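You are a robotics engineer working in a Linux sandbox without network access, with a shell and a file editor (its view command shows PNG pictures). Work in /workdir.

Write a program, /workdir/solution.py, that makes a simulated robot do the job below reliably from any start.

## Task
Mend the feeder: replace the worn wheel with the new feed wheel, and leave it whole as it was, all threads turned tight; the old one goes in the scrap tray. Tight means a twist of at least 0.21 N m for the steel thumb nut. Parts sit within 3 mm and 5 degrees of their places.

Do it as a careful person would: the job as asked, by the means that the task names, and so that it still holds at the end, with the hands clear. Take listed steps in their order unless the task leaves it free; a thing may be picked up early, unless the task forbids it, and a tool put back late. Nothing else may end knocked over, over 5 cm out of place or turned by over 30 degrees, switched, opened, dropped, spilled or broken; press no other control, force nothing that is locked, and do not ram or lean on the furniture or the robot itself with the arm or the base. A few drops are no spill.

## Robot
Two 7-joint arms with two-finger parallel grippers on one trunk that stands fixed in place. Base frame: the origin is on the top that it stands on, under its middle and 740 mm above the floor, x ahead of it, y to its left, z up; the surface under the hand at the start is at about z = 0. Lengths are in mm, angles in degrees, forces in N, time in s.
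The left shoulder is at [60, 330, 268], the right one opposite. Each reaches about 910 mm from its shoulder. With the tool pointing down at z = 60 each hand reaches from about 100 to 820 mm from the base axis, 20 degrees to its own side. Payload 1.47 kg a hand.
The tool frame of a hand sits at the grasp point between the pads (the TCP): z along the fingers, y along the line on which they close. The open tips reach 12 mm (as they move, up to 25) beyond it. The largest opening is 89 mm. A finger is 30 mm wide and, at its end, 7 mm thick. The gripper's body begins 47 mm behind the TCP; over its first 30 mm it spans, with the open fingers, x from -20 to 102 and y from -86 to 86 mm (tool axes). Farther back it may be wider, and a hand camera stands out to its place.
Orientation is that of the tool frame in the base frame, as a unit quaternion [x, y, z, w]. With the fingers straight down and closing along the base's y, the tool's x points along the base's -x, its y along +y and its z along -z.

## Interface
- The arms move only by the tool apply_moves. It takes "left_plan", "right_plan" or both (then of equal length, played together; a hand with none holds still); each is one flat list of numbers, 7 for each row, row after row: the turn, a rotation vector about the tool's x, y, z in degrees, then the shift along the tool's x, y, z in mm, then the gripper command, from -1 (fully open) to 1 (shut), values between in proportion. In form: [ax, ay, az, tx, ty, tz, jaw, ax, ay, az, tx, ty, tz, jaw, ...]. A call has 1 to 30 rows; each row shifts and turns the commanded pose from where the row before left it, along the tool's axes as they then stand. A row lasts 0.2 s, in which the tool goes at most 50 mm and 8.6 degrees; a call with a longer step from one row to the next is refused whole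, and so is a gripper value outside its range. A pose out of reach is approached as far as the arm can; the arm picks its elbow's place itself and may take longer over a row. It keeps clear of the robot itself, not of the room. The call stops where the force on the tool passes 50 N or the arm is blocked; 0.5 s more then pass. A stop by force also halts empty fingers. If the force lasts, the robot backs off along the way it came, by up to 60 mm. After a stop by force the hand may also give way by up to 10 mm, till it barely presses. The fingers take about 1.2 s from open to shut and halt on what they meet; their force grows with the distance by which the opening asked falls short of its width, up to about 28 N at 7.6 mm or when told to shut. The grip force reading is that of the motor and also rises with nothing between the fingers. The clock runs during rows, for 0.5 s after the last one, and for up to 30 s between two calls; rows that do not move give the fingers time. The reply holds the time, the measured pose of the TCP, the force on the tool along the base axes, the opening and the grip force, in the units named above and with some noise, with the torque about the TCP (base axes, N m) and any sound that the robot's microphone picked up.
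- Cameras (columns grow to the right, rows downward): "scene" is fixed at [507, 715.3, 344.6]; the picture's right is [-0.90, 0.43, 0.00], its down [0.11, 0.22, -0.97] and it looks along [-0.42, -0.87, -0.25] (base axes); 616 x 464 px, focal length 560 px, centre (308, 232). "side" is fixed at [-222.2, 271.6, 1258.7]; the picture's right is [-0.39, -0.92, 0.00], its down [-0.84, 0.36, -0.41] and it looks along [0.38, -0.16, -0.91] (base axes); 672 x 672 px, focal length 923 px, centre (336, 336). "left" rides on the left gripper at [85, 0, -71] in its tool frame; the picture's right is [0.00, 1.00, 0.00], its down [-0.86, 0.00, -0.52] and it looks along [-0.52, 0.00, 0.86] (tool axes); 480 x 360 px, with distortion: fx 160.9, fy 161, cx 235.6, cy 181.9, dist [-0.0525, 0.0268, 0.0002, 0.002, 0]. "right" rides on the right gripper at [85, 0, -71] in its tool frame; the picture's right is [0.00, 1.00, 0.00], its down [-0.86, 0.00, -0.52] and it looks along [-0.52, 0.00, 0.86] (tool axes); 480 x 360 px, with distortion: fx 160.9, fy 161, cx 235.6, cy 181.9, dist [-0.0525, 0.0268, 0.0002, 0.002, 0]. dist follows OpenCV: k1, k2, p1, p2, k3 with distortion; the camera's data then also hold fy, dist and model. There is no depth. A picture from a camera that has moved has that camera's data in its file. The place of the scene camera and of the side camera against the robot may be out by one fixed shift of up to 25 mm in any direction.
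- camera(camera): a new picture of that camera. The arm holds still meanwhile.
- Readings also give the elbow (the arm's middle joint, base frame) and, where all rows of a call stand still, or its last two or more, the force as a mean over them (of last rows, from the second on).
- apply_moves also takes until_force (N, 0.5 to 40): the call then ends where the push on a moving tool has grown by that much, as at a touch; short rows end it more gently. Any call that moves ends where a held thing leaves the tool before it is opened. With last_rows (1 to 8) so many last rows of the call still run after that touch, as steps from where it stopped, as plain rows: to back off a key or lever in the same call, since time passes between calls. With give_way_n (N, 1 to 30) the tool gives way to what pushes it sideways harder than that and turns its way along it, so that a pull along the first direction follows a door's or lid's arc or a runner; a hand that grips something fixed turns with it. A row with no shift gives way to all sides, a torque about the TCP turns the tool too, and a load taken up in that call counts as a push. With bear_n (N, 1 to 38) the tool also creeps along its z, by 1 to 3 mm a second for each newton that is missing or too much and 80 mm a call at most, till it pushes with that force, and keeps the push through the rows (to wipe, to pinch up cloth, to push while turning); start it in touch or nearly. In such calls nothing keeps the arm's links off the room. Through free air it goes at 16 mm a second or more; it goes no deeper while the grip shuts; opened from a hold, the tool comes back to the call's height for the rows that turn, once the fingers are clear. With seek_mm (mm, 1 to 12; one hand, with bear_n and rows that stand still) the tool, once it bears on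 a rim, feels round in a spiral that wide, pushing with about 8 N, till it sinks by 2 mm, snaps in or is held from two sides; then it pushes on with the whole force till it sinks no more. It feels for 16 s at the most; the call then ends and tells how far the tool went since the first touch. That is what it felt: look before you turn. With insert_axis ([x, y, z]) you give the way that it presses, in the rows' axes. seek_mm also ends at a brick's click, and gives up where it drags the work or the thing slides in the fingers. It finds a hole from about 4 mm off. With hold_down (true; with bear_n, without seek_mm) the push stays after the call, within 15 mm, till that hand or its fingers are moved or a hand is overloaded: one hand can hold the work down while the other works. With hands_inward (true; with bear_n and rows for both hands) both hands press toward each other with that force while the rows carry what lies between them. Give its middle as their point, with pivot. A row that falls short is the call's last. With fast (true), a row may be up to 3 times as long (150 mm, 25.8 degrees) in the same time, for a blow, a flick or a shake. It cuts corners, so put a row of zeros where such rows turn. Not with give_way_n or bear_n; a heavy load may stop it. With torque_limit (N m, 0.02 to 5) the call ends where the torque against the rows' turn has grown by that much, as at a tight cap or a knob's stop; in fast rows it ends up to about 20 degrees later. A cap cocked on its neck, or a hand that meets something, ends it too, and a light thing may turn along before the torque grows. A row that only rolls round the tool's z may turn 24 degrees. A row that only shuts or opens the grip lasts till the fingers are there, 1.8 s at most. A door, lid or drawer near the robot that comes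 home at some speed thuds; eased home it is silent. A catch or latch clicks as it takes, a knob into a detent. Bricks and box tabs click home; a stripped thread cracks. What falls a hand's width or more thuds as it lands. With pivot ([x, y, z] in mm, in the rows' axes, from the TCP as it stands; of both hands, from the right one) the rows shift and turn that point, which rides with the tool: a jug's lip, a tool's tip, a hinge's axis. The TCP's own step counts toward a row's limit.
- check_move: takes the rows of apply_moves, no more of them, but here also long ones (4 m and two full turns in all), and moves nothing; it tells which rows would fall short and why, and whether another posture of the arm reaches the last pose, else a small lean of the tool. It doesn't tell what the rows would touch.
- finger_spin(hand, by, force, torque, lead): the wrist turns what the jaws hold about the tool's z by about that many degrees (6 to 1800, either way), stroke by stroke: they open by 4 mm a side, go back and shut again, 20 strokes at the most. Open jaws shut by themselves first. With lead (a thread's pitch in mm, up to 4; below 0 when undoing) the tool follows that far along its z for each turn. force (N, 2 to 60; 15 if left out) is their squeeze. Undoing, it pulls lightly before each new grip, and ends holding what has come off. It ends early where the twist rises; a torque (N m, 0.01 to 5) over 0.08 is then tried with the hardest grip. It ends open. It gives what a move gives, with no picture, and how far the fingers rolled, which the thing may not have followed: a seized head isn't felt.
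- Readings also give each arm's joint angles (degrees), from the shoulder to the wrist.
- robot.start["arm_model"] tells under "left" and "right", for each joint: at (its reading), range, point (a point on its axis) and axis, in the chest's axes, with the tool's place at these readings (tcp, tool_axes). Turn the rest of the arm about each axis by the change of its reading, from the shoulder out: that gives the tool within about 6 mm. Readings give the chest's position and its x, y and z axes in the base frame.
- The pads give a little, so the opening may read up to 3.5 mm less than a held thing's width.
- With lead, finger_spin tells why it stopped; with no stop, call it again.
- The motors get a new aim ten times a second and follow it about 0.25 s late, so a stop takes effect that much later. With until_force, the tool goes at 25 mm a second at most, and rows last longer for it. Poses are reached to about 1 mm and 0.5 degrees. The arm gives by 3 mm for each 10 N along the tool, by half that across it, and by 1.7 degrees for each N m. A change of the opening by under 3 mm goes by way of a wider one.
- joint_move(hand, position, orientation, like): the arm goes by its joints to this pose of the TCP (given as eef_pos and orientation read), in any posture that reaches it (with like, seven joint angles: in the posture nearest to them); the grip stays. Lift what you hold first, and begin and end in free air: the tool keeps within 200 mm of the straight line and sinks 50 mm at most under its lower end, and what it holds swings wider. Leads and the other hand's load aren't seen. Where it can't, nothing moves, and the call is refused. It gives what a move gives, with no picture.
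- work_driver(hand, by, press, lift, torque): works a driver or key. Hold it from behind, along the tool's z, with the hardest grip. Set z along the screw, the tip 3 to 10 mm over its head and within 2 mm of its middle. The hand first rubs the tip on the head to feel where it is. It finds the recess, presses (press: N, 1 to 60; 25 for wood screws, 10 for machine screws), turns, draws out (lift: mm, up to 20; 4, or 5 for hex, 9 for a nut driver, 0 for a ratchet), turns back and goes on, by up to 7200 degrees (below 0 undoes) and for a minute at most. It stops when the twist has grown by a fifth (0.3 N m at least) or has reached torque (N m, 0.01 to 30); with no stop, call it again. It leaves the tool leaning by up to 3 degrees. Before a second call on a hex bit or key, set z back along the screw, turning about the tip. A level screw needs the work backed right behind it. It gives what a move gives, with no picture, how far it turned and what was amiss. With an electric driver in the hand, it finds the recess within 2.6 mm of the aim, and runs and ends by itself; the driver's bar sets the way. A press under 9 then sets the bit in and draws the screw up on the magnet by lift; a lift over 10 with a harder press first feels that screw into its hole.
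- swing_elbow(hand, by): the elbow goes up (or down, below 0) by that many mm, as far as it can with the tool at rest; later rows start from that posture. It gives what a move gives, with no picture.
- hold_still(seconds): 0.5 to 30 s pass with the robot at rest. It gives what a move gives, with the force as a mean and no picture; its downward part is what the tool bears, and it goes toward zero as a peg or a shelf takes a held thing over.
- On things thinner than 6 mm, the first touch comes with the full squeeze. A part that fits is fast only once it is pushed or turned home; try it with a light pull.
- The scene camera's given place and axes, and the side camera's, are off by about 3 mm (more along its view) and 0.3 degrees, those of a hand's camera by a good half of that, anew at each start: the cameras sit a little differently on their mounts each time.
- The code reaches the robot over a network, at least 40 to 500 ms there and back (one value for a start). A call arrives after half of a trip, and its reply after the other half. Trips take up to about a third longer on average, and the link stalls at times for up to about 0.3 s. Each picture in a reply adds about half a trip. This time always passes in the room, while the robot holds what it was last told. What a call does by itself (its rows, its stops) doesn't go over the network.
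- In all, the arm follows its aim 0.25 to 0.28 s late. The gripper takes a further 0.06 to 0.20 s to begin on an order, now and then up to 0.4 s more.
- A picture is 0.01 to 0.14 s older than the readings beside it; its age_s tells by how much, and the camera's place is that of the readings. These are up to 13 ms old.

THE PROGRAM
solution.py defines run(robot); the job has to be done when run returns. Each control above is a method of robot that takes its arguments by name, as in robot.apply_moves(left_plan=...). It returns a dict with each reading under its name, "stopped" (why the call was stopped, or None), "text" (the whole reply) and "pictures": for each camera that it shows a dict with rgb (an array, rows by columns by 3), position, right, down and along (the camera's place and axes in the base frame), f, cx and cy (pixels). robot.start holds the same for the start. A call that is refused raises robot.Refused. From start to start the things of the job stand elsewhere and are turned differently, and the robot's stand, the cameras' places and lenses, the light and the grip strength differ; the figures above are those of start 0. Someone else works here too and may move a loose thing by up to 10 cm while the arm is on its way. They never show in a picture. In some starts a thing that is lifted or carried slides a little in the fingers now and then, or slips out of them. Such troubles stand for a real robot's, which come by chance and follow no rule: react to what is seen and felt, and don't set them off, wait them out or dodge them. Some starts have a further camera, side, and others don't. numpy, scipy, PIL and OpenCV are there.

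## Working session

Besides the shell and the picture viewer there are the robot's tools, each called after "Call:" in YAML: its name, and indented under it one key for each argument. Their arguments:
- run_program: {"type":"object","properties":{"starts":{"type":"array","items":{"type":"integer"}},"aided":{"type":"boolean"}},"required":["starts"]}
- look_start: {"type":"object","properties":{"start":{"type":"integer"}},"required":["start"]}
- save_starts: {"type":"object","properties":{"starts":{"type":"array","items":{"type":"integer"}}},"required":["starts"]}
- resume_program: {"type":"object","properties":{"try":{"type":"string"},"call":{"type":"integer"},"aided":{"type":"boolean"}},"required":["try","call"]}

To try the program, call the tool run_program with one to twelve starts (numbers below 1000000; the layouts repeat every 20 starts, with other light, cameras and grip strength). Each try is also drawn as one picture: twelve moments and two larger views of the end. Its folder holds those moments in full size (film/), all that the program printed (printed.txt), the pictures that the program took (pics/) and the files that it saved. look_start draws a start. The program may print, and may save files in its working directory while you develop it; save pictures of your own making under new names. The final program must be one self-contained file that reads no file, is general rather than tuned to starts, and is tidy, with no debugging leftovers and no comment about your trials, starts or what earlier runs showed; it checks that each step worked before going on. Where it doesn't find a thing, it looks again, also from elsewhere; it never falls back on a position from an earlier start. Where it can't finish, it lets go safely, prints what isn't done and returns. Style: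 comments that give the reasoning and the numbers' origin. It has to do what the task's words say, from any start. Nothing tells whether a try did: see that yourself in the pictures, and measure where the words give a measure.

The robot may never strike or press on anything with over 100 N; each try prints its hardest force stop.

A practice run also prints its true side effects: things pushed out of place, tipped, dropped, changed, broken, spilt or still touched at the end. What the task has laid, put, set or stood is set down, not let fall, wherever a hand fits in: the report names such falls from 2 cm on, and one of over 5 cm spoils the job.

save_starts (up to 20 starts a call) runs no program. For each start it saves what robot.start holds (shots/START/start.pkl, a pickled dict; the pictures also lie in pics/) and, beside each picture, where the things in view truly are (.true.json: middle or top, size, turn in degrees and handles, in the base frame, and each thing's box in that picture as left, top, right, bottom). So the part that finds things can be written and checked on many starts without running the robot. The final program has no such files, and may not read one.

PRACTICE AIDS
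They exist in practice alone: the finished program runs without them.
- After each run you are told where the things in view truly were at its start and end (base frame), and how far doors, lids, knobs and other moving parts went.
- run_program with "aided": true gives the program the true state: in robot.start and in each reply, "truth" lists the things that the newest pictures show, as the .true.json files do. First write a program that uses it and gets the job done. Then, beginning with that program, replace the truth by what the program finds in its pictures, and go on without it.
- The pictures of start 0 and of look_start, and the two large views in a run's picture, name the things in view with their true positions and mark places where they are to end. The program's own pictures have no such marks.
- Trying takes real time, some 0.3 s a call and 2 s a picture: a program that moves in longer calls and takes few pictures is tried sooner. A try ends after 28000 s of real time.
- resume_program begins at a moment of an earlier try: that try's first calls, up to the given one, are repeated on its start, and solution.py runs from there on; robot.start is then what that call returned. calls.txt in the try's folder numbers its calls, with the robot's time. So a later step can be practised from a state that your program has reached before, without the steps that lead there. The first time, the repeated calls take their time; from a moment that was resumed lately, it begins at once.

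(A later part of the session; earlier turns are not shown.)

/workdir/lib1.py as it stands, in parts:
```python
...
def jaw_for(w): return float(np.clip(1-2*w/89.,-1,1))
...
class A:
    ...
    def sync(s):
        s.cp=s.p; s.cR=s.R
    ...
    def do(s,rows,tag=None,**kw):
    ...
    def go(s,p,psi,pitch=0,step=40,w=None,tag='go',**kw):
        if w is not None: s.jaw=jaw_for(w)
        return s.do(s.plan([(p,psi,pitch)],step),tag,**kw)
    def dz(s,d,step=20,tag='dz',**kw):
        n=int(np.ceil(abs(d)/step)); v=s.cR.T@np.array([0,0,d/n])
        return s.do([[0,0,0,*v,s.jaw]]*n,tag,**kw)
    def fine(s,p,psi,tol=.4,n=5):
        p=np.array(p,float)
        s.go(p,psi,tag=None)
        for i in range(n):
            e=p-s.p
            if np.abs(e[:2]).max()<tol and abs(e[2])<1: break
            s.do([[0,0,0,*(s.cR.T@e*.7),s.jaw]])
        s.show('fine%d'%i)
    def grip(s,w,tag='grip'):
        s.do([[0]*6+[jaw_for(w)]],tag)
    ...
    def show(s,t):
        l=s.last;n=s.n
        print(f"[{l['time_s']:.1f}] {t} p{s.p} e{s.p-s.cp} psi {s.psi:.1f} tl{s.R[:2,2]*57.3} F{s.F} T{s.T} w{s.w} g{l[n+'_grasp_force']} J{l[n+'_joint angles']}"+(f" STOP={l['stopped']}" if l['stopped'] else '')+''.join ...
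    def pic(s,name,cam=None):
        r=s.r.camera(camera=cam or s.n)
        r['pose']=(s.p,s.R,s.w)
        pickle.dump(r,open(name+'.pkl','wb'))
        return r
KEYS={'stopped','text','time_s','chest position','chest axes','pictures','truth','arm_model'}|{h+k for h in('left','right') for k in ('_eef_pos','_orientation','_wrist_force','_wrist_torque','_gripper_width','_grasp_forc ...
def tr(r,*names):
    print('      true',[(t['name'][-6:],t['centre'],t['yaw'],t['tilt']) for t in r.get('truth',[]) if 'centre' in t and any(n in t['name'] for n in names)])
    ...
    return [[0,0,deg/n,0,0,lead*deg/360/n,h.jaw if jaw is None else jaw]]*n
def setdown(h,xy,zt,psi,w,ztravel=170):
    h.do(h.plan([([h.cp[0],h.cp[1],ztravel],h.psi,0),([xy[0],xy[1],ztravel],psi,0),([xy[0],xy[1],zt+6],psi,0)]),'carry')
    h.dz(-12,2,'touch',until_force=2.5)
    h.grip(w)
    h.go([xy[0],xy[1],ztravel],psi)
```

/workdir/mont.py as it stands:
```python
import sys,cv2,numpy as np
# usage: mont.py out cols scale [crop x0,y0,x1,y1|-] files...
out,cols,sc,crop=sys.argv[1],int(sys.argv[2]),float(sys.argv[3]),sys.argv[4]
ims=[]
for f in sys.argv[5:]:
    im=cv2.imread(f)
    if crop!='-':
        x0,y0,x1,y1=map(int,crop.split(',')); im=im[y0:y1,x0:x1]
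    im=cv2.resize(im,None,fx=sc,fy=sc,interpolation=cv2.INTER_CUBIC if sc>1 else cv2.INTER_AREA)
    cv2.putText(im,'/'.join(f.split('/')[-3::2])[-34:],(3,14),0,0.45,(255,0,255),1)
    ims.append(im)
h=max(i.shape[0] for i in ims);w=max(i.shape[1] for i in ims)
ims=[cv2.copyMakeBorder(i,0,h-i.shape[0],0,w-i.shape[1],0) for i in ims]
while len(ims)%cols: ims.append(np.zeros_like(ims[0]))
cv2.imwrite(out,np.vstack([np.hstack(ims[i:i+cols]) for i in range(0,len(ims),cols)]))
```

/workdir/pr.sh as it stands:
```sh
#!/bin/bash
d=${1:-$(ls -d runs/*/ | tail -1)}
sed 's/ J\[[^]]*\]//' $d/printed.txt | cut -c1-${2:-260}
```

```bash
cd /workdir; ./pr.sh
```

```text
[3.0] go p[ 388.8 -300.   330.5] e[-0.2  0.   0.5] psi 180.0 tl[0. 0.] F[-0.2  0.1  0.5] T[ 0.03  0.03 -0.01] w88.9 g0.1
[7.5] jm p[242.3 179.6 299.6] e[-0.7 -0.4 -0.4] psi -90.1 tl[0.   0.16] F[-0.2 -0.6 -0.9] T[-0.01 -0.03  0.03] w88.7 g0.0
[10.3] go p[212.4 107.5 150. ] e[ 0.4 -0.5  0. ] psi -175.5 tl[-0.12  0.11] F[ 0.9 -0.2 -0.4] T[-0.01  0.   -0.02] w37.9 g0.1
[11.9] fine1 p[212.1 108.2 118. ] e[0.24 0.2  0.7 ] psi -175.6 tl[-0.12  0.11] F[ 0.7  0.4 -0.1] T[0.01 0.03 0.03] w37.9 g0.0
[15.9] turn p[212.  108.1 118.7] e[0.14 0.1  0.73] psi 64.4 tl[ 0.06 -0.1 ] F[ 1.1 -0.8  0. ] T[0.02 0.18 0.01] w27.4 g27.6
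[22.9] turn p[212.  108.2 119.7] e[0.14 0.2  1.07] psi 64.6 tl[ 0.03 -0.26] F[-0.4 -0.5 -0.1] T[ 0.04 -0.02  0.01] w27.7 g27.4
[30.1] turn p[212.1 108.3 120.2] e[0.24 0.3  0.9 ] psi 64.5 tl[-0.06  0.1 ] F[-0.6  0.   0.5] T[ 0.    0.01 -0.04] w25.9 g28.0
[37.8] turn p[212.  107.9 121.2] e[ 0.14 -0.1   1.23] psi 64.4 tl[-0.19 -0.12] F[-0.4 -0.9 -0.6] T[-0.01 -0.02  0.01] w27.4 g27.7
[45.7] turn p[212.  108.2 123.3] e[0.14 0.2  2.67] psi 64.4 tl[-0.1  -0.06] F[0.6 0.6 0.8] T[ 0.   -0.04 -0.01] w27.5 g28.4
[53.0] turn p[212.2 108.6 123.5] e[0.34 0.6  2.2 ] psi 64.6 tl[-0.06  0.1 ] F[0.2 3.7 2.1] T[ 0.01 -0.03 -0.03] w26.1 g28.5
[60.0] turn p[211.9 108.3 124.5] e[0.04 0.3  2.53] psi 64.5 tl[-0.04 -0.16] F[0.7 0.  0.6] T[-0.02 -0.01 -0.02] w27.4 g27.8
[67.7] turn p[212.  107.9 125.1] e[ 0.14 -0.1   2.47] psi 64.3 tl[-0.23 -0.28] F[ 1.  -1.   0.2] T[ 0.02 -0.02  0.02] w27.4 g27.8
[75.3] turn p[212.3 108.4 126.2] e[0.44 0.4  2.9 ] psi 64.4 tl[0.1  0.06] F[0.8 0.  2. ] T[-0.02  0.   -0.03] w25.9 g27.4
[76.1] pull p[212.3 108.4 126.2] e[0.44 0.4  1.4 ] psi 64.3 tl[0.1  0.06] F[ 1.4 -1.6 -5.6] T[-0.06  0.01  0.03] w25.9 g28.1
[84.0] turn p[212.  107.5 128.1] e[ 0.14 -0.5   4.13] psi 64.5 tl[0. 0.] F[-0.6 -0.3  0.1] T[ 0.02 -0.02 -0.02] w27.6 g27.6
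[84.8] pull p[211.8 107.9 128.8] e[-0.06 -0.1   3.33] psi 64.5 tl[-0.06  0.1 ] F[-0.1 -0.6 -0.5] T[-0.01  0.    0.01] w27.6 g28.1
[85.8] dz p[211.7 108.5 159.3] e[-0.16  0.5   3.83] psi 64.5 tl[0. 0.] F[ 0.   0.2 -0.9] T[ 0.03 -0.01 -0.01] w27.6 g27.6
      true [('mb nut', [212.0, 252.0, 97.0], -90.0, 0), ('mb nut', [212.0, 108.0, 137.0], 148.0, 0)]
[91.6] carry p[320.1 420.5  38.3] e[0.1 0.5 3.3] psi -90.3 tl[0.08 0.24] F[ 0.3  0.2 -1.2] T[ 0.   -0.01 -0.03] w27.6 g28.3
[93.4] touch p[320.3 420.   30. ] e[0. 0. 0.] psi -90.3 tl[0.   0.16] F[-0.4  0.8  0.1] T[-0.01  0.    0.01] w27.6 g27.4 STOP=stopped in row 6 (left hand): the force on the tool changed by as much as was asked; the commanded pose now lies on the row's line, as
[94.6] grip p[320.3 420.   29.9] e[ 0.   0.  -0.1] psi -90.3 tl[0.   0.16] F[-1.  -1.   0.1] T[ 0.   -0.02  0.01] w45.0 g0.1
[96.0] go p[318.7 420.1 170.2] e[-1.3  0.1  0.2] psi -89.8 tl[ 0.16 -0.32] F[0.3 0.6 0.3] T[0.   0.01 0.04] w45.0 g0.0
      true [('mb nut', [212.0, 252.0, 97.0], -90.0, 0), ('mb nut', [320.0, 420.0, 8.0], -7.0, 0)]
[98.3] go p[211.7 251.7 150.4] e[-0.3 -0.3  0.4] psi -147.1 tl[-0.11 -0.03] F[ 0.  -0.2  1.1] T[-0.02  0.01 -0.03] w37.5 g0.1
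[103.1] fine4 p[212.  251.9 118.2] e[ 0.77 -0.38  0.62] psi -146.9 tl[-0.15 -0.28] F[-0.4  0.  -0.1] T[-0.03  0.04  0.  ] w37.5 g0.1
[107.1] turn p[212.  251.4 118.9] e[ 0.77 -0.88  0.65] psi 93.1 tl[ 0.17 -0.32] F[0.7 0.4 0.7] T[-0.01 -0.06  0.  ] w26.6 g27.8
[114.2] turn p[212.1 253.  118.7] e[ 0.87  0.72 -0.21] psi 93.2 tl[0.08 0.08] F[ 4.4  2.3 -0.4] T[0.14 0.09 0.  ] w26.0 g27.6
[121.7] turn p[211.9 251.6 121.2] e[ 0.67 -0.68  1.62] psi 93.2 tl[ 0.25 -0.07] F[ 1.5 -3.   0.6] T[-0.05  0.03  0.  ] w27.0 g27.5
[128.5] turn p[211.9 252.  121.5] e[ 0.67 -0.28  1.25] psi 93.1 tl[ 0.17 -0.16] F[ 1.1  0.6 -0.4] T[ 0.01 -0.03 -0.06] w27.9 g27.9
[135.7] turn p[211.8 252.9 122.3] e[0.57 0.62 1.39] psi 93.4 tl[0.16 0.  ] F[-1.4  1.5 -0.3] T[ 0.07 -0.01  0.01] w25.8 g27.5
[142.9] turn p[211.9 251.4 123.3] e[ 0.67 -0.88  1.72] psi 93.4 tl[ 0.25 -0.4 ] F[ 1.9 -3.9 -1. ] T[ 0.02  0.05 -0.02] w25.8 g28.3
[150.3] turn p[211.9 251.6 124.6] e[ 0.67 -0.68  2.35] psi 93.4 tl[ 0.   -0.16] F[ 0.4 -2.7  0.4] T[-0.01  0.03 -0.03] w25.9 g28.0
[157.7] turn p[212.  251.8 125.4] e[ 0.77 -0.48  2.49] psi 93.2 tl[ 0.08 -0.08] F[0.1 1.  0.6] T[ 0.03  0.01 -0.03] w27.5 g27.8
[164.5] turn p[211.8 252.4 126.8] e[0.57 0.12 3.22] psi 93.5 tl[ 0.17 -0.16] F[ 3.9  1.3 -0.2] T[ 0.12  0.01 -0.04] w27.6 g27.9
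[165.3] pull p[211.7 252.4 126.9] e[0.47 0.12 1.82] psi 93.5 tl[ 0.33 -0.31] F[ 6.8 -0.2 -5.2] T[ 0.03 -0.04  0.  ] w27.6 g28.1
[173.2] turn p[212.  252.2 127.6] e[ 0.77 -0.08  3.35] psi 93.6 tl[-0.01  0.16] F[ 0.7  3.4 -0.4] T[ 0.09 -0.04  0.02] w26.3 g27.9
[173.9] pull p[211.7 252.1 129.3] e[ 0.47 -0.18  3.55] psi 93.2 tl[ 0.   -0.16] F[ 0.3 -0.4 -0.8] T[ 0.03 -0.03 -0.01] w26.3 g27.9
[174.9] dz p[211.7 252.2 160.1] e[ 0.47 -0.08  4.35] psi 93.0 tl[-0.08 -0.08] F[-0.4  0.4 -0.6] T[0.03 0.01 0.  ] w26.3 g28.3
      true [('mb nut', [212.0, 252.0, 138.0], 115.0, 0), ('mb nut', [320.0, 420.0, 8.0], -7.0, 0)]
[181.4] carry p[319.3 489.3  37.4] e[-0.7 -0.7  2.4] psi -89.8 tl[-0.08 -0.24] F[-0.6 -0.5  0.1] T[0.01 0.   0.03] w26.3 g28.1
[183.2] touch p[319.9 489.5  30.4] e[0. 0. 0.] psi -89.7 tl[-0.08 -0.24] F[-0.6  0.3  1.3] T[ 0.02 -0.02  0.02] w26.3 g28.1 STOP=stopped in row 6 (left hand): the force on the tool changed by as much as was asked; the commanded pose now lies on the row's line,
[184.4] grip p[319.9 489.5  30.3] e[ 0.   0.  -0.1] psi -89.7 tl[-0.08 -0.24] F[-0.3 -0.7 -0.1] T[-0.03  0.02 -0.03] w45.3 g0.1
[185.8] go p[318.9 489.1 170.2] e[-1.1 -0.9  0.2] psi -90.2 tl[ 0.32 -0.  ] F[-0.1 -0.7  0. ] T[ 0.02 -0.03  0.03] w45.3 g0.0
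      true [('mb nut', [320.0, 490.0, 8.0], -68.0, 0), ('mb nut', [320.0, 420.0, 8.0], -7.0, 0)]
[188.1] go p[239.5 179.5 159.5] e[-3.5 -0.5 -0.5] psi -90.2 tl[0.24 0.24] F[-0.1  0.1  0.1] T[ 0.03  0.01 -0.02] w30.1 g0.0
[193.1] fine4 p[243.3 179.5 117.1] e[-1.1  -0.43 -0.11] psi -90.2 tl[ 0.08 -0.08] F[-0.4 -0.4  0.6] T[-0.01 -0.01 -0.03] w30.1 g0.0
[194.5] grip p[245.1 179.9 117.8] e[ 0.7  -0.03  0.59] psi -90.2 tl[ 0.32 -0.16] F[5.8 3.6 0.4] T[-0.05 -0.08 -0.04] w11.9 g28.1
[195.6] lift p[244.9 179.6 120.6] e[ 0.5  -0.33 -0.61] psi -90.0 tl[ 0.49 -0.16] F[ 6.4  1.3 -2.6] T[ 0.   -0.17  0.07] w11.9 g27.7
[196.6] lift p[244.5 179.7 124.6] e[ 0.1  -0.23 -0.61] psi -90.0 tl[ 0.57 -0.08] F[ 6.1 -0.3 -5.2] T[ 0.04 -0.25  0.06] w11.9 g27.4
[197.6] lift p[244.6 179.3 127.7] e[ 0.2  -0.63 -1.51] psi -90.0 tl[ 0.57 -0.08] F[ 6.3  0.3 -4. ] T[ 0.01 -0.26  0.01] w11.9 g27.7
[198.6] lift p[242.  179.7 132.3] e[-2.4  -0.23 -0.91] psi -90.2 tl[-0.   -0.16] F[ 0.  -0.7 -2.1] T[ 0.01 -0.02  0.01] w11.9 g27.2
[199.5] go p[241.4 179.9 170. ] e[-1.6 -0.1  0. ] psi -90.2 tl[ 0.08 -0.08] F[ 0.2  0.5 -1.3] T[ 0.01 -0.03  0.01] w11.9 g28.2
      true [(' cover', [238.0, 179.0, 150.0], -90.0, 1)]
[203.4] carry p[230.  559.6  39.5] e[ 0.  -0.4  0.5] psi -90.2 tl[ 0.08 -0.08] F[-0.3 -0.5 -1.7] T[0.02 0.01 0.02] w11.9 g27.7
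[204.8] touch p[230.3 559.6  33.9] e[0. 0. 0.] psi -90.2 tl[ 0.08 -0.08] F[-1.  -0.4 -2.1] T[-0.02 -0.05  0.  ] w11.9 g27.8 STOP=stopped in row 5 (left hand): the force on the tool changed by as much as was asked; the commanded pose now lies on the row's line,
[206.2] grip p[230.3 559.6  33.8] e[ 0.   0.  -0.1] psi -90.2 tl[ 0.08 -0.08] F[-0.5 -1.1  0.2] T[-0.02 -0.01  0.02] w29.8 g0.0
[207.6] go p[229.6 559.8 170.1] e[-0.4 -0.2  0.1] psi -90.2 tl[0.24 0.08] F[-0.5 -0.2  0.4] T[-0.03 -0.02 -0.01] w29.8 g0.1
      true [(' cover', [228.0, 559.0, 14.0], -90.0, 0), ('collar', [220.0, 180.0, 75.0], -90.0, 0), ('collar', [273.0, 180.0, 75.0], -90.0, 0)]
[210.3] go p[243.7 180.3 168.2] e[ 0.7  0.3 -1.8] psi -90.0 tl[0.16 0.49] F[0.2 0.2 0.2] T[0.02 0.02 0.  ] w88.9 g0.2
      true [('collar', [220.0, 180.0, 75.0], -90.0, 0), ('collar', [273.0, 180.0, 75.0], -90.0, 0), (' wheel', [220.0, 180.0, 57.0], -90.0, 0)]
[213.4] go p[219.6 180.2 129.1] e[-0.4  0.2 -0.9] psi 179.8 tl[0.   0.23] F[-0.1 -0.9  0.3] T[ 0.01 -0.02  0.  ] w88.9 g0.0
[214.8] go p[303.1 180.9 128.2] e[ 0.1  0.9 -1.8] psi 180.0 tl[-0.23  0.23] F[ 0.2 -0.2 -0.5] T[ 0.02  0.03 -0.01] w88.9 g0.0
```

```bash
cd /workdir; cat > pk.py <<'E'
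import sys,pickle,cv2,os
# dump pkl pictures as png next to them
for f in sys.argv[1:]:
    r=pickle.load(open(f,'rb'))
    for c,p in r['pictures'].items(): cv2.imwrite(f[:-4]+'.png',p['rgb'][:,:,::-1])
E
python3 pk.py runs/006_start12/*.pkl; d=runs/006_start12; python3 mont.py v/a.png 3 2.6 110,40,360,300 $d/{c1,c2,c4,o0,o1,o2}.png; python3 mont.py v/b.png 2 1.4 - $d/{c3,o3}.png
```

```text
(no output)
```

View /workdir/v/a.png

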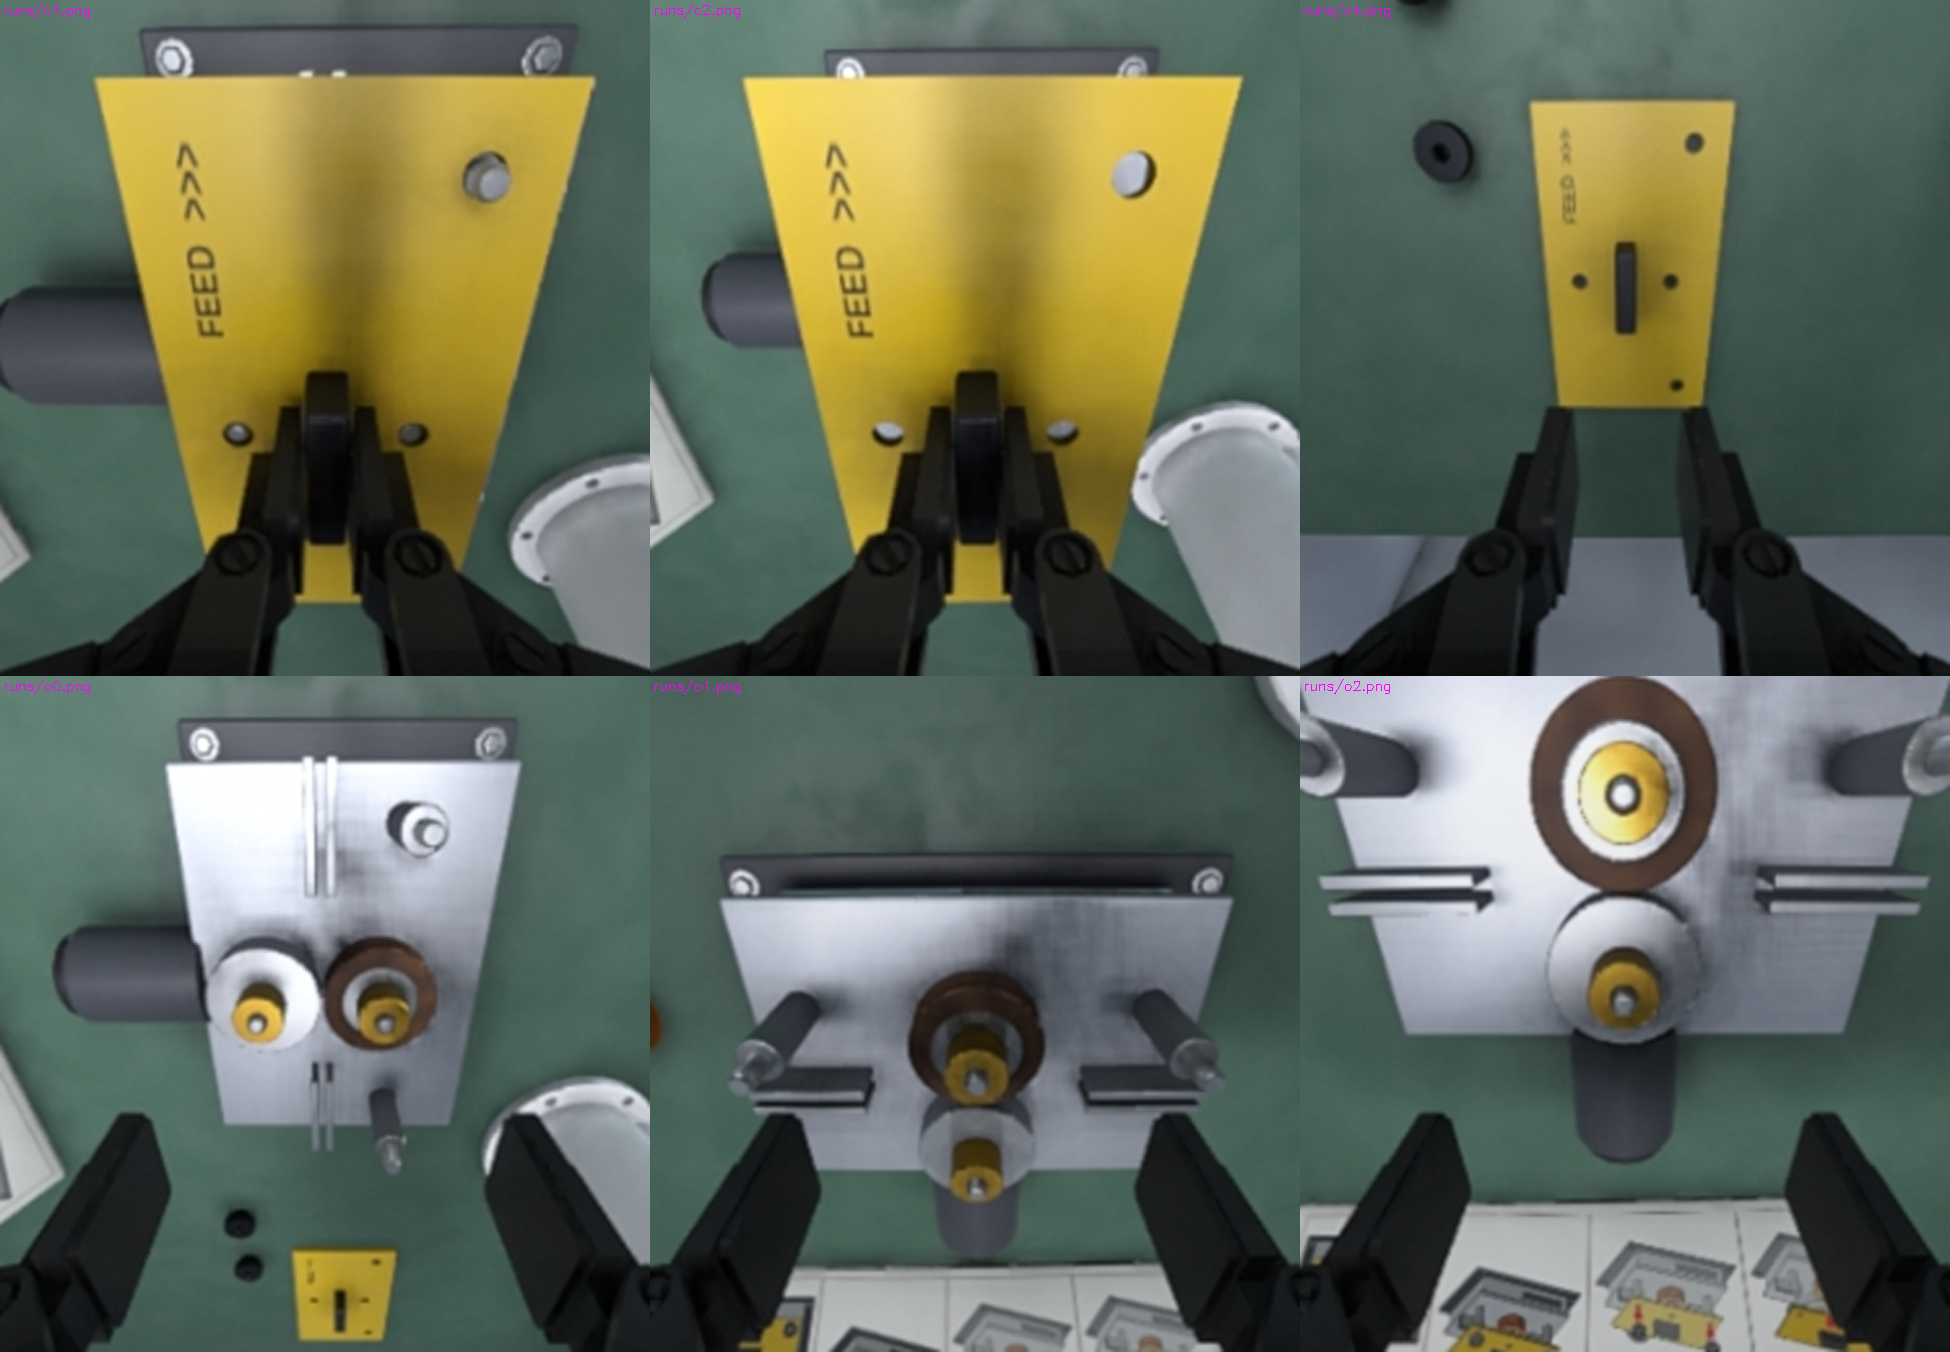

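```bash
cd /workdir; python3 - <<'E'
s=open('lib1.py').read()
s=s.replace("""        if w is not None: s.jaw=jaw_for(w)
        return s.do(""","""        if w is not None: s.jaw=jaw_for(w)
        s.sync()
        return s.do(""")
s=s.replace("""def setdown(h,xy,zt,psi,w,ztravel=170):
""","""def setdown(h,xy,zt,psi,w,ztravel=170):
    h.sync()
""")
s=s.replace("""(f" STOP={l['stopped']}" if l['stopped'] else '')+''.join(f' {k}={l[k]}' for k in l if k not in KEYS))""","""(f" STOP={l['stopped'][:110]}" if l['stopped'] else '')+''.join(f' {k}={l[k]}' for k in l if k not in KEYS and not k.startswith('stopped')))""")
open('lib1.py','w').write(s)
E
cat > e6.py <<'E'
def run(robot):
    L=A(robot,'left');R=A(robot,'right')
    c=np.array([220.,180.])
    L.go([*c,125],180,w=36)
    L.fine([*c,95],180)
    L.pic('a0')
    L.grip(0); L.pic('a1')
    for i in range(3): L.dz(8,4,'lift')
    L.dz(20)
    tr(L.pic('a2'),'collar')
    setdown(L,(380,420),29,-90,40)
    tr(L.pic('a3'),'collar')
    L.go([*c,170],180,w=64)
    L.go([c[0]+60,c[1],130],180); L.pic('a4')
    L.go([*c,120],180)
    L.fine([*c,73],180)
    L.pic('b0')
    L.grip(0); L.pic('b1')
    for i in range(5): L.dz(8,4,'lift')
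    L.dz(30)
    tr(L.pic('b2'),'worn')
    setdown(L,(253,-194),30,-90,66)
    tr(L.pic('b3'),'worn')
    L.go([236,-18,170],-90)
    L.go([236,-18+70,50],-90);L.pic('w0')
    L.go([236,-18,60],-90);L.pic('w1')
    L.go([236,-18,170],-90)
    L.go([c[0]+85,c[1],170],180,w=89)
    L.go([c[0]+85,c[1],115],180); L.pic('s0')
    L.go([c[0]+40,c[1],110],180); L.pic('s1')
    L.go([c[0],c[1],100],180); L.pic('s2')
    L.go([c[0],c[1],140],180)
    L.go([c[0]+10,c[1],110],180,pitch=30); L.pic('s3')
    L.go([c[0],c[1],170],180)
    L.pic('s4','scene');L.pic('s5','side')
E
cat lib1.py e6.py > solution.py
```

```text
(no output)
```

Call:
resume_program:
  try: "006_start12"
  call: 120
  aided: true

```text
start 12: the program ran to its end; ended at 279 s after 64 calls; force stops 0; side effects: none; picture: runs/007_start12/film.png
truly, at the start (base frame, mm): feeder cover middle [243.0, 180.0, 98.0], turned -90.0 degrees; feed wheel middle [236.0, -18.0, 9.0], turned 19.0 degrees; pinch roller middle [273.0, 180.0, 57.0], turned -90.0 degrees; steel thumb nut middle [212.0, 252.0, 97.0], turned -90.0 degrees; steel thumb nut middle [212.0, 108.0, 97.0], turned -90.0 degrees; worn wheel middle [220.0, 180.0, 57.0], turned -90.0 degrees; scrap tray top [253.0, -194.0, 4.0], turned -68.0 degrees; leaflet middle [562.0, 158.0, 133.0], turned -89.0 degrees; scrap tray middle [253.0, -194.0, 14.0], turned -68.0 degrees
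truly, at the end (base frame, mm): feeder cover middle [228.0, 559.0, 14.0], turned -90.0 degrees; feed wheel middle [236.0, -18.0, 9.0], turned 19.0 degrees; pinch roller middle [273.0, 180.0, 57.0], turned -90.0 degrees; brass collar middle [381.0, 419.0, 9.0], turned -23.0 degrees; brass collar middle [273.0, 180.0, 75.0], turned -90.0 degrees; steel thumb nut middle [320.0, 490.0, 8.0], turned -68.0 degrees; steel thumb nut middle [320.0, 420.0, 8.0], turned -7.0 degrees; worn wheel middle [254.0, -193.0, 13.0], turned 1.0 degrees; scrap tray top [253.0, -194.0, 4.0], turned -68.0 degrees; leaflet middle [562.0, 158.0, 133.0], turned -89.0 degrees; scrap tray middle [253.0, -194.0, 14.0], turned -68.0 degrees
T[-0.01  0.03 -0.01] w52.0 g28.2 J[79.9, 33.0, -11.1, 107.2, 9.3, 40.3, -26.5] STOP=stopped in row 6 (left hand): the force on the tool changed by as much as was asked; the commanded pose now li
[260.8] grip p[ 254.4 -194.1   28.8] e[-0.1  0.3  0. ] psi -89.8 tl[ 0.16 -0.32] F[-0.1 -1.  -0.3] T[ 0.    0.   -0.01] w66.7 g0.0 J[79.9, 33.0, -11.1, 107.3, 9.3, 40.2, -26.5]
[262.2] go p[ 253.5 -193.3  169.6] e[ 0.5  0.7 -0.4] psi -89.8 tl[ 0. -0.] F[ 0.5  0.4 -0.7] T[ 0.    0.01 -0.02] w66.7 g0.0 J[79.8, 20.0, -11.5, 101.3, 4.6, 59.1, -23.3]
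      true [(' wheel', [254.0, -193.0, 13.0], 1.0, 0)]
[263.9] go p[235.8 -18.8 170.1] e[-0.2 -0.8  0.1] psi -90.0 tl[ 0.   -0.16] F[-0.1  0.5  0.1] T[0.01 0.   0.04] w66.7 g0.0 J[79.3, -11.4, -15.6, 138.7, -3.8, 52.1, -23.7]
[265.3] go p[236.9  52.8  51.1] e[0.9 0.8 1.1] psi -89.9 tl[-0.08  0.08] F[-0.2 -0.3 -0.8] T[-0.01  0.01 -0.01] w66.7 g0.1 J[75.1, -5.6, -18.4, 157.4, -3.7, 28.1, -29.8]
[266.5] go p[233.9 -18.6  59.2] e[-2.1 -0.6 -0.8] psi -90.0 tl[-0.16  0.32] F[-0.2 -0.6  0.1] T[ 0.04 -0.03  0.02] w66.7 g0.0 J[77.9, 3.4, -14.3, 145.1, 1.5, 31.9, -27.6]
[267.9] go p[236.4 -17.  171. ] e[0.4 1.  1. ] psi -90.0 tl[ 0.08 -0.24] F[-1.1  0.3 -0.1] T[-0.01 -0.01  0.01] w66.7 g0.1 J[80.3, -11.8, -16.8, 139.0, -4.3, 52.2, -23.6]
[270.9] go p[305.2 179.2 169.4] e[ 0.2 -0.8 -0.6] psi 179.8 tl[-0.23 -0.23] F[ 1.1 -0.4  0.1] T[-0.03 -0.02 -0.02] w88.9 g0.1 J[76.3, -44.0, -42.3, 155.1, -31.0, 64.1, -122.4]
[271.9] go p[305.3 180.5 115.2] e[0.3 0.5 0.2] psi 179.9 tl[0.12 0.57] F[-0.6 -0.4  0.3] T[-0.02 -0.01  0.02] w88.9 g0.1 J[76.7, -36.5, -47.8, 160.1, -34.7, 52.2, -121.8]
[273.0] go p[260.6 179.9 110.8] e[ 0.6 -0.1  0.8] psi 180.0 tl[0.46 0.  ] F[ 0.2 -0.6 -0.4] T[ 0.02 -0.01  0.01] w88.9 g0.1 J[73.1, -44.4, -41.2, 167.4, -35.1, 54.1, -116.7]
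[274.1] go p[220.2 179.5  99.8] e[ 0.2 -0.5 -0.2] psi -179.7 tl[ 0.   -0.11] F[-0.2 -0.1  0.1] T[0.02 0.   0.03] w88.9 g0.0 J[72.9, -50.4, -37.4, 173.5, -34.5, 55.6, -111.5]
[275.2] go p[219.5 180.7 140.5] e[-0.5  0.7  0.5] psi 179.9 tl[-0.   -0.23] F[-0.1 -0.1  0.2] T[0.03 0.01 0.02] w88.9 g0.1 J[73.6, -57.1, -32.7, 169.5, -29.6, 66.0, -112.7]
[276.6] go p[230.  180.  110.1] e[0.  0.  0.1] psi -179.8 tl[-28.88  -0.06] F[ 0.7 -0.9 -0.7] T[ 0.02  0.02 -0.03] w88.9 g0.0 J[93.0, -33.1, -65.7, 152.8, -12.6, 68.7, -134.4]
[278.3] go p[220.4 180.  169.3] e[ 0.4  0.  -0.7] psi -180.0 tl[0.11 0.11] F[ 0.   0.3 -0.7] T[-0.01 -0.01  0.01] w88.9 g0.0 J[74.1, -58.7, -29.0, 165.7, -26.1, 71.4, -113.1]
```

```bash
cd /workdir; ./pr.sh "" 170
```

```text
[216.3] go p[218.8 180.7 124.8] e[-1.2  0.7 -0.2] psi -179.9 tl[0.34 0.11] F[0.3 0.5 0. ] T[-0.01  0.    0.02] w36.1 g0.1
[221.1] fine4 p[220.  180.2  95.1] e[ 0.14 -1.34  0.52] psi -179.9 tl[-0.34 -0.11] F[-0.3  0.  -0.2] T[0.05 0.   0.  ] w36.1 g0.0
[222.8] grip p[219.9 180.1  95. ] e[ 0.04 -1.44  0.42] psi 180.0 tl[-0.34  0.  ] F[ 0.2 -0.1  0.3] T[-0.03  0.01  0.02] w22.1 g28.1
[223.9] lift p[220.1 180.3 103.4] e[ 0.24 -1.24  0.82] psi -180.0 tl[-0.34 -0.11] F[ 0.2  0.4 -0.4] T[ 0.01 -0.01 -0.03] w22.1 g28.3
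[224.8] lift p[219.9 180.5 111.4] e[ 0.04 -1.04  0.82] psi 180.0 tl[-0.34  0.  ] F[ 0.2  0.3 -0.5] T[ 0.   -0.04  0.02] w22.1 g28.1
[225.8] lift p[219.9 180.7 119.5] e[ 0.04 -0.84  0.92] psi -179.9 tl[-0.34 -0.  ] F[-0.3  0.3 -0.9] T[-0.01 -0.02 -0.01] w22.1 g27.6
[226.6] dz p[220.  180.6 139.3] e[ 0.14 -0.94  0.72] psi -180.0 tl[-0.34 -0.11] F[-0.1 -0.3 -0.3] T[ 0.01 -0.03 -0.02] w22.1 g27.6
      true [('collar', [220.0, 180.0, 119.0], -90.0, 0), ('collar', [273.0, 180.0, 75.0], -90.0, 0)]
[230.9] carry p[381.3 418.9  35.9] e[ 1.3 -1.1  0.9] psi -90.0 tl[ 0.08 -0.24] F[-0.5 -0.9 -0.6] T[-0.01  0.    0.  ] w21.1 g27.8
[232.5] touch p[381.  418.8  28.6] e[0. 0. 0.] psi -90.1 tl[ 0.08 -0.24] F[ 0.2 -0.1  0. ] T[-0.04  0.01  0.02] w20.7 g28.0 STOP=stopped in row 5 (left hand): the force o
[233.7] grip p[381.  418.8  28.6] e[0. 0. 0.] psi -90.1 tl[ 0.08 -0.24] F[ 0.4  0.  -0.5] T[-0.07  0.   -0.02] w39.5 g0.1
[235.3] go p[379.9 419.6 169.6] e[-0.1 -0.4 -0.4] psi -89.9 tl[0.24 0.41] F[ 0.   0.3 -0.2] T[0.01 0.01 0.02] w39.5 g0.0
      true [('collar', [381.0, 419.0, 9.0], -23.0, 0), ('collar', [273.0, 180.0, 75.0], -90.0, 0)]
[238.5] go p[219.  179.7 172.2] e[-1.  -0.3  2.2] psi 179.7 tl[-0.34 -0.23] F[-0.3  0.4 -0.4] T[-0.01  0.02  0.  ] w63.6 g0.1
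[239.5] go p[279.6 180.9 130. ] e[-0.4  0.9  0. ] psi -179.9 tl[-0.11  0.11] F[-0.6  0.3  0.5] T[ 0.01 -0.02  0.  ] w63.6 g0.0
[240.6] go p[220.8 180.9 119.6] e[ 0.8  0.9 -0.4] psi -179.8 tl[0.46 0.12] F[-0.1  0.4 -0.5] T[ 0.01  0.06 -0.02] w63.6 g0.1
[245.6] fine4 p[219.5 179.8  72.8] e[-0.29 -1.04 -0.62] psi 179.7 tl[-0.11 -0.11] F[-0.4 -0.1 -0.3] T[-0.01 -0.02  0.  ] w63.6 g0.0
[247.7] grip p[220.  180.3  72.8] e[ 0.21 -0.54 -0.62] psi 179.7 tl[-0.23  0.  ] F[-0.6  0.1 -0.8] T[-0.01 -0.02 -0.02] w52.0 g27.3
[248.8] lift p[220.  180.4  81. ] e[ 0.21 -0.44 -0.42] psi 179.7 tl[-0.23  0.  ] F[-0.2 -0.2  0.2] T[-0.03  0.   -0.03] w52.0 g27.2
[249.8] lift p[219.8 180.5  89.2] e[ 0.01 -0.34 -0.22] psi 179.7 tl[-0.23  0.  ] F[-0.5  0.5 -1.1] T[ 0.01 -0.01 -0.03] w52.0 g27.5
[250.8] lift p[219.6 180.6  97.3] e[-0.19 -0.24 -0.12] psi 179.7 tl[-0.23  0.  ] F[ 0.7 -0.5 -1.7] T[ 0.    0.   -0.02] w52.0 g27.7
[251.8] lift p[220.  179.4 106. ] e[ 0.21 -1.44  0.58] psi 179.7 tl[-0.23  0.  ] F[ 0.4 -0.8 -0.1] T[-0.02 -0.01 -0.01] w52.0 g27.0
[252.7] lift p[219.5 180.1 113.7] e[-0.29 -0.74  0.28] psi 179.7 tl[-0.23  0.  ] F[-0.2  0.6 -1.8] T[-0.02  0.05  0.  ] w52.0 g27.7
[253.7] dz p[220.1 180.1 144. ] e[ 0.31 -0.74  0.58] psi 179.7 tl[-0.23  0.  ] F[ 0.2  0.1 -1. ] T[ 0.01 -0.01 -0.03] w52.0 g27.3
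      true [(' wheel', [220.0, 180.0, 128.0], -90.0, 0)]
[257.8] carry p[ 254.2 -194.4   37.6] e[ 1.2 -0.4  1.6] psi -89.8 tl[ 0.24 -0.4 ] F[ 0.9 -0.2 -0.7] T[0.01 0.03 0.03] w52.0 g27.5
[259.6] touch p[ 254.5 -194.4   28.8] e[0. 0. 0.] psi -89.8 tl[ 0.16 -0.32] F[ 0.1 -0.6  0.4] T[-0.01  0.03 -0.01] w52.0 g28.2 STOP=stopped in row 6 (left hand): the forc
[260.8] grip p[ 254.4 -194.1   28.8] e[-0.1  0.3  0. ] psi -89.8 tl[ 0.16 -0.32] F[-0.1 -1.  -0.3] T[ 0.    0.   -0.01] w66.7 g0.0
[262.2] go p[ 253.5 -193.3  169.6] e[ 0.5  0.7 -0.4] psi -89.8 tl[ 0. -0.] F[ 0.5  0.4 -0.7] T[ 0.    0.01 -0.02] w66.7 g0.0
      true [(' wheel', [254.0, -193.0, 13.0], 1.0, 0)]
[263.9] go p[235.8 -18.8 170.1] e[-0.2 -0.8  0.1] psi -90.0 tl[ 0.   -0.16] F[-0.1  0.5  0.1] T[0.01 0.   0.04] w66.7 g0.0
[265.3] go p[236.9  52.8  51.1] e[0.9 0.8 1.1] psi -89.9 tl[-0.08  0.08] F[-0.2 -0.3 -0.8] T[-0.01  0.01 -0.01] w66.7 g0.1
[266.5] go p[233.9 -18.6  59.2] e[-2.1 -0.6 -0.8] psi -90.0 tl[-0.16  0.32] F[-0.2 -0.6  0.1] T[ 0.04 -0.03  0.02] w66.7 g0.0
[267.9] go p[236.4 -17.  171. ] e[0.4 1.  1. ] psi -90.0 tl[ 0.08 -0.24] F[-1.1  0.3 -0.1] T[-0.01 -0.01  0.01] w66.7 g0.1
[270.9] go p[305.2 179.2 169.4] e[ 0.2 -0.8 -0.6] psi 179.8 tl[-0.23 -0.23] F[ 1.1 -0.4  0.1] T[-0.03 -0.02 -0.02] w88.9 g0.1
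[271.9] go p[305.3 180.5 115.2] e[0.3 0.5 0.2] psi 179.9 tl[0.12 0.57] F[-0.6 -0.4  0.3] T[-0.02 -0.01  0.02] w88.9 g0.1
[273.0] go p[260.6 179.9 110.8] e[ 0.6 -0.1  0.8] psi 180.0 tl[0.46 0.  ] F[ 0.2 -0.6 -0.4] T[ 0.02 -0.01  0.01] w88.9 g0.1
[274.1] go p[220.2 179.5  99.8] e[ 0.2 -0.5 -0.2] psi -179.7 tl[ 0.   -0.11] F[-0.2 -0.1  0.1] T[0.02 0.   0.03] w88.9 g0.0
[275.2] go p[219.5 180.7 140.5] e[-0.5  0.7  0.5] psi 179.9 tl[-0.   -0.23] F[-0.1 -0.1  0.2] T[0.03 0.01 0.02] w88.9 g0.1
[276.6] go p[230.  180.  110.1] e[0.  0.  0.1] psi -179.8 tl[-28.88  -0.06] F[ 0.7 -0.9 -0.7] T[ 0.02  0.02 -0.03] w88.9 g0.0
[278.3] go p[220.4 180.  169.3] e[ 0.4  0.  -0.7] psi -180.0 tl[0.11 0.11] F[ 0.   0.3 -0.7] T[-0.01 -0.01  0.01] w88.9 g0.0
```

```bash
cd /workdir; python3 pk.py runs/007_start12/*.pkl; d=runs/007_start12; python3 mont.py v/a.png 4 2.6 146,50,326,290 $d/{a1,a4,b1,b2,w0,s0,s1,s3}.png
```

```text
(no output)
```

View /workdir/v/a.png

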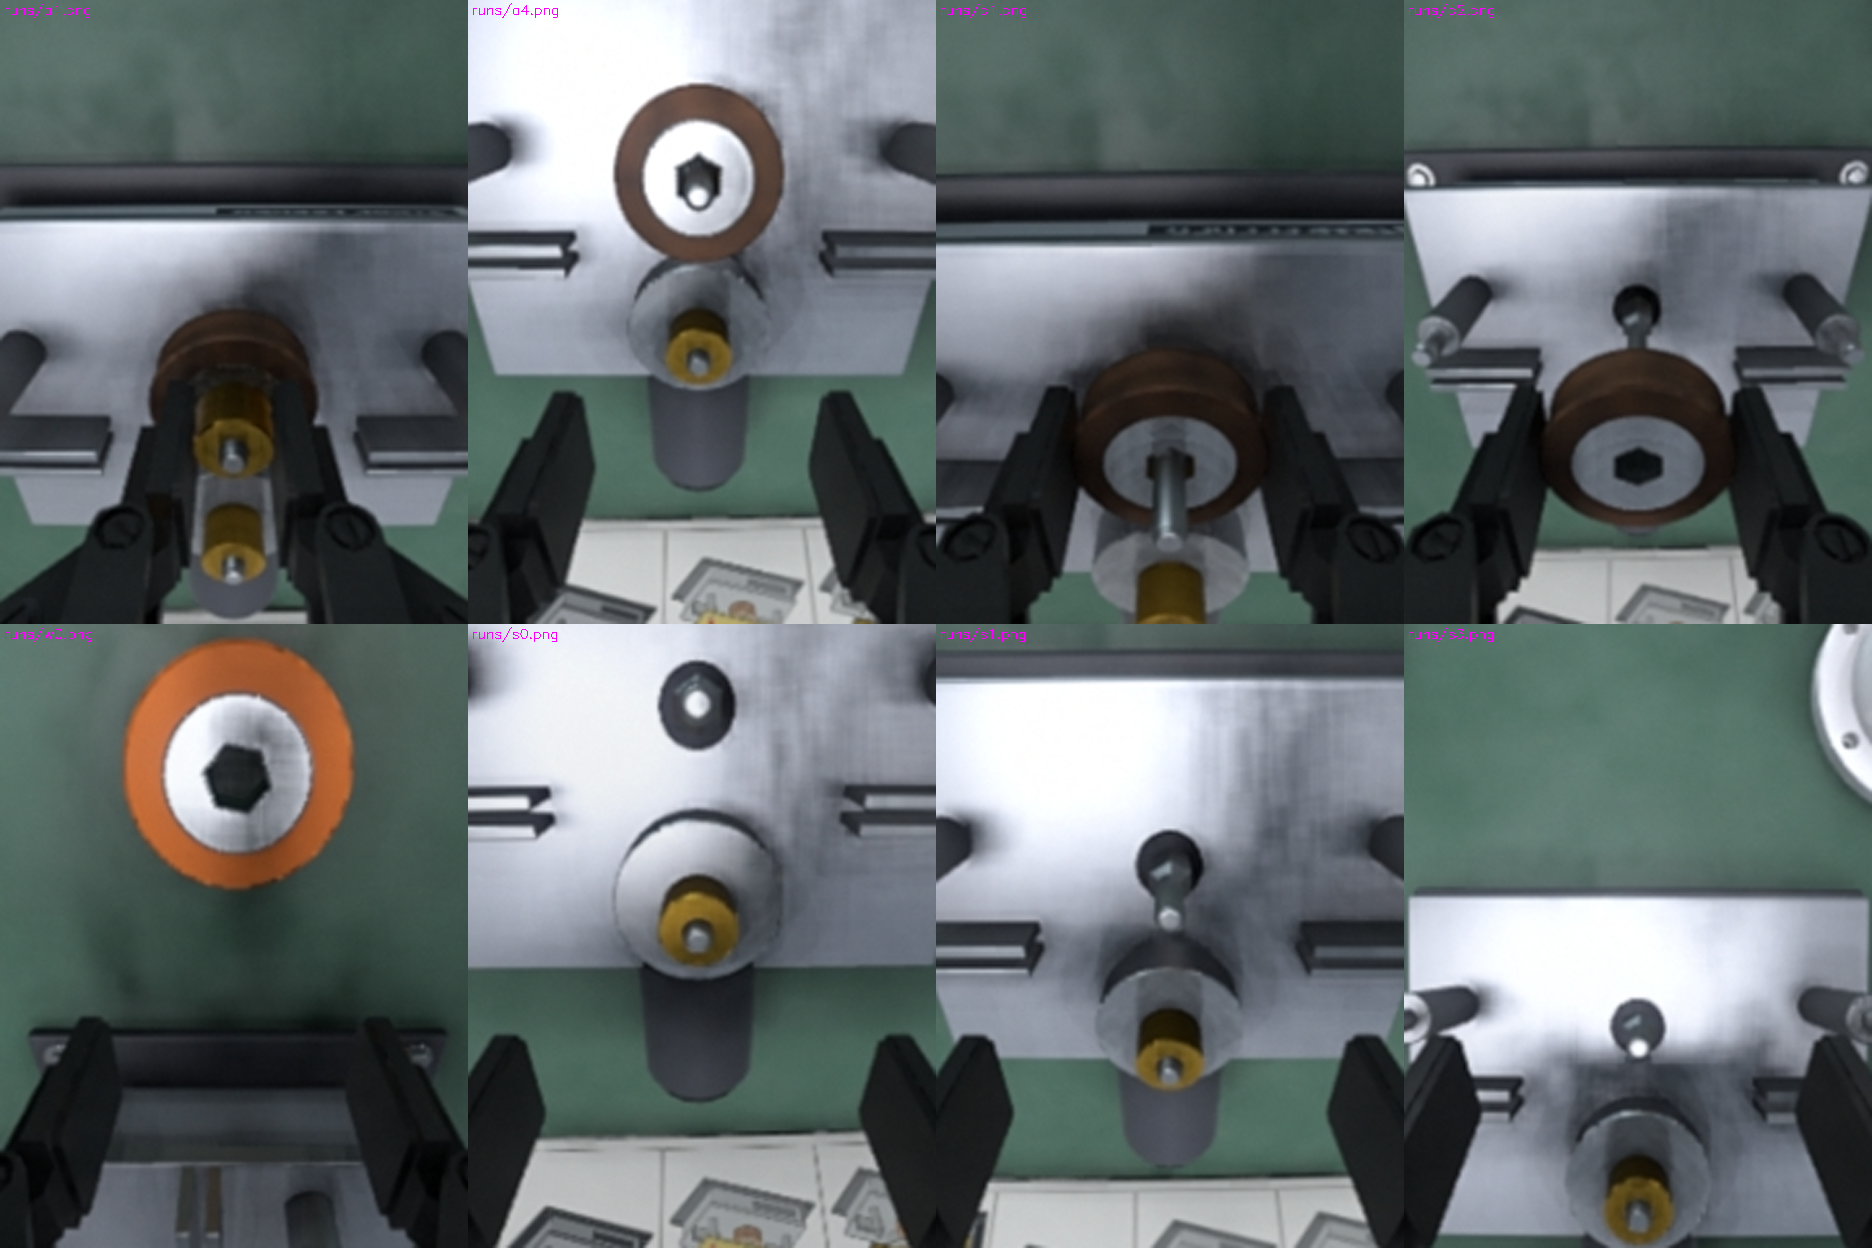

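```bash
cd /workdir; tail -2 runs/007_start12/calls.txt; cat > e7.py <<'E'
def pick(L,xy,z,psi,w):
    L.go([L.p[0],L.p[1],170],L.psi,tag=None)
    L.go([*xy,170],psi,w=w,tag=None)
    L.go([*xy,z+25],psi,tag=None)
    L.fine([*xy,z],psi)
    L.grip(0)
    L.go([*xy,170],psi,tag=None)
def run(robot):
    L=A(robot,'left');R=A(robot,'right')
    c=np.array([220.,180.])
    pick(L,(236,-18),26,-71,70)
    L.go([*c,170],180); tr(L.pic('a0'),'feed wheel')
    for off,dp in (((0,0),0),((1,0),0),((0,1),0),((0,0),4),((0,0),8),((-1.5,0),0),((0,0),0)):
        print('--- wheel',off,dp)
        L.go([*(c+off),125],180+dp,tag=None)
        L.fine([*(c+off),118],180+dp)
        L.dz(-46,3,'down',until_force=6)
        tr(L.pic('a1'),'feed wheel')
        if (off,dp)==((0,0),0) and L.last['time_s']>robot.start['time_s']+60: break
        L.dz(120-L.p[2],10,None)
    L.grip(64); L.dz(80)
    tr(L.pic('a2'),'feed wheel')
    pick(L,(381,419),29,-90,40)
    L.go([*c,170],180); tr(L.pic('b0'),'collar')
    for i,off in enumerate(((0,0),(.8,0),(0,.8),(-1.5,0),(0,0))):
        print('--- collar',off)
        L.go([*(c+off),130],180,tag=None)
        L.fine([*(c+off),122],180)
        L.dz(-30,3,'down',until_force=4)
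        tr(L.pic('b1'),'collar')
        if i==4: break
        L.dz(125-L.p[2],10,None)
    L.grip(36); L.dz(60)
    pick(L,(231.5,559),33,-90,30)
    t=c+[26.5,0]
    L.go([*t,170],-90); tr(L.pic('c0'),'cover')
    for i,off in enumerate(((0,0),(1,0),(0,1),(0,-2),(0,0))):
        print('--- cover',off)
        L.go([*(t+off),142],-90,tag=None)
        L.fine([*(t+off),134],-90)
        L.dz(-20,2,'down',until_force=6)
        tr(L.pic('c1'),'cover')
        if i==4: break
        L.dz(138-L.p[2],5,None)
    L.grip(30); L.dz(50)
    tr(L.pic('c2'),'cover')
E
cat lib1.py e7.py > solution.py
```

```text
183 278.3 s camera
184 278.4 s camera
```

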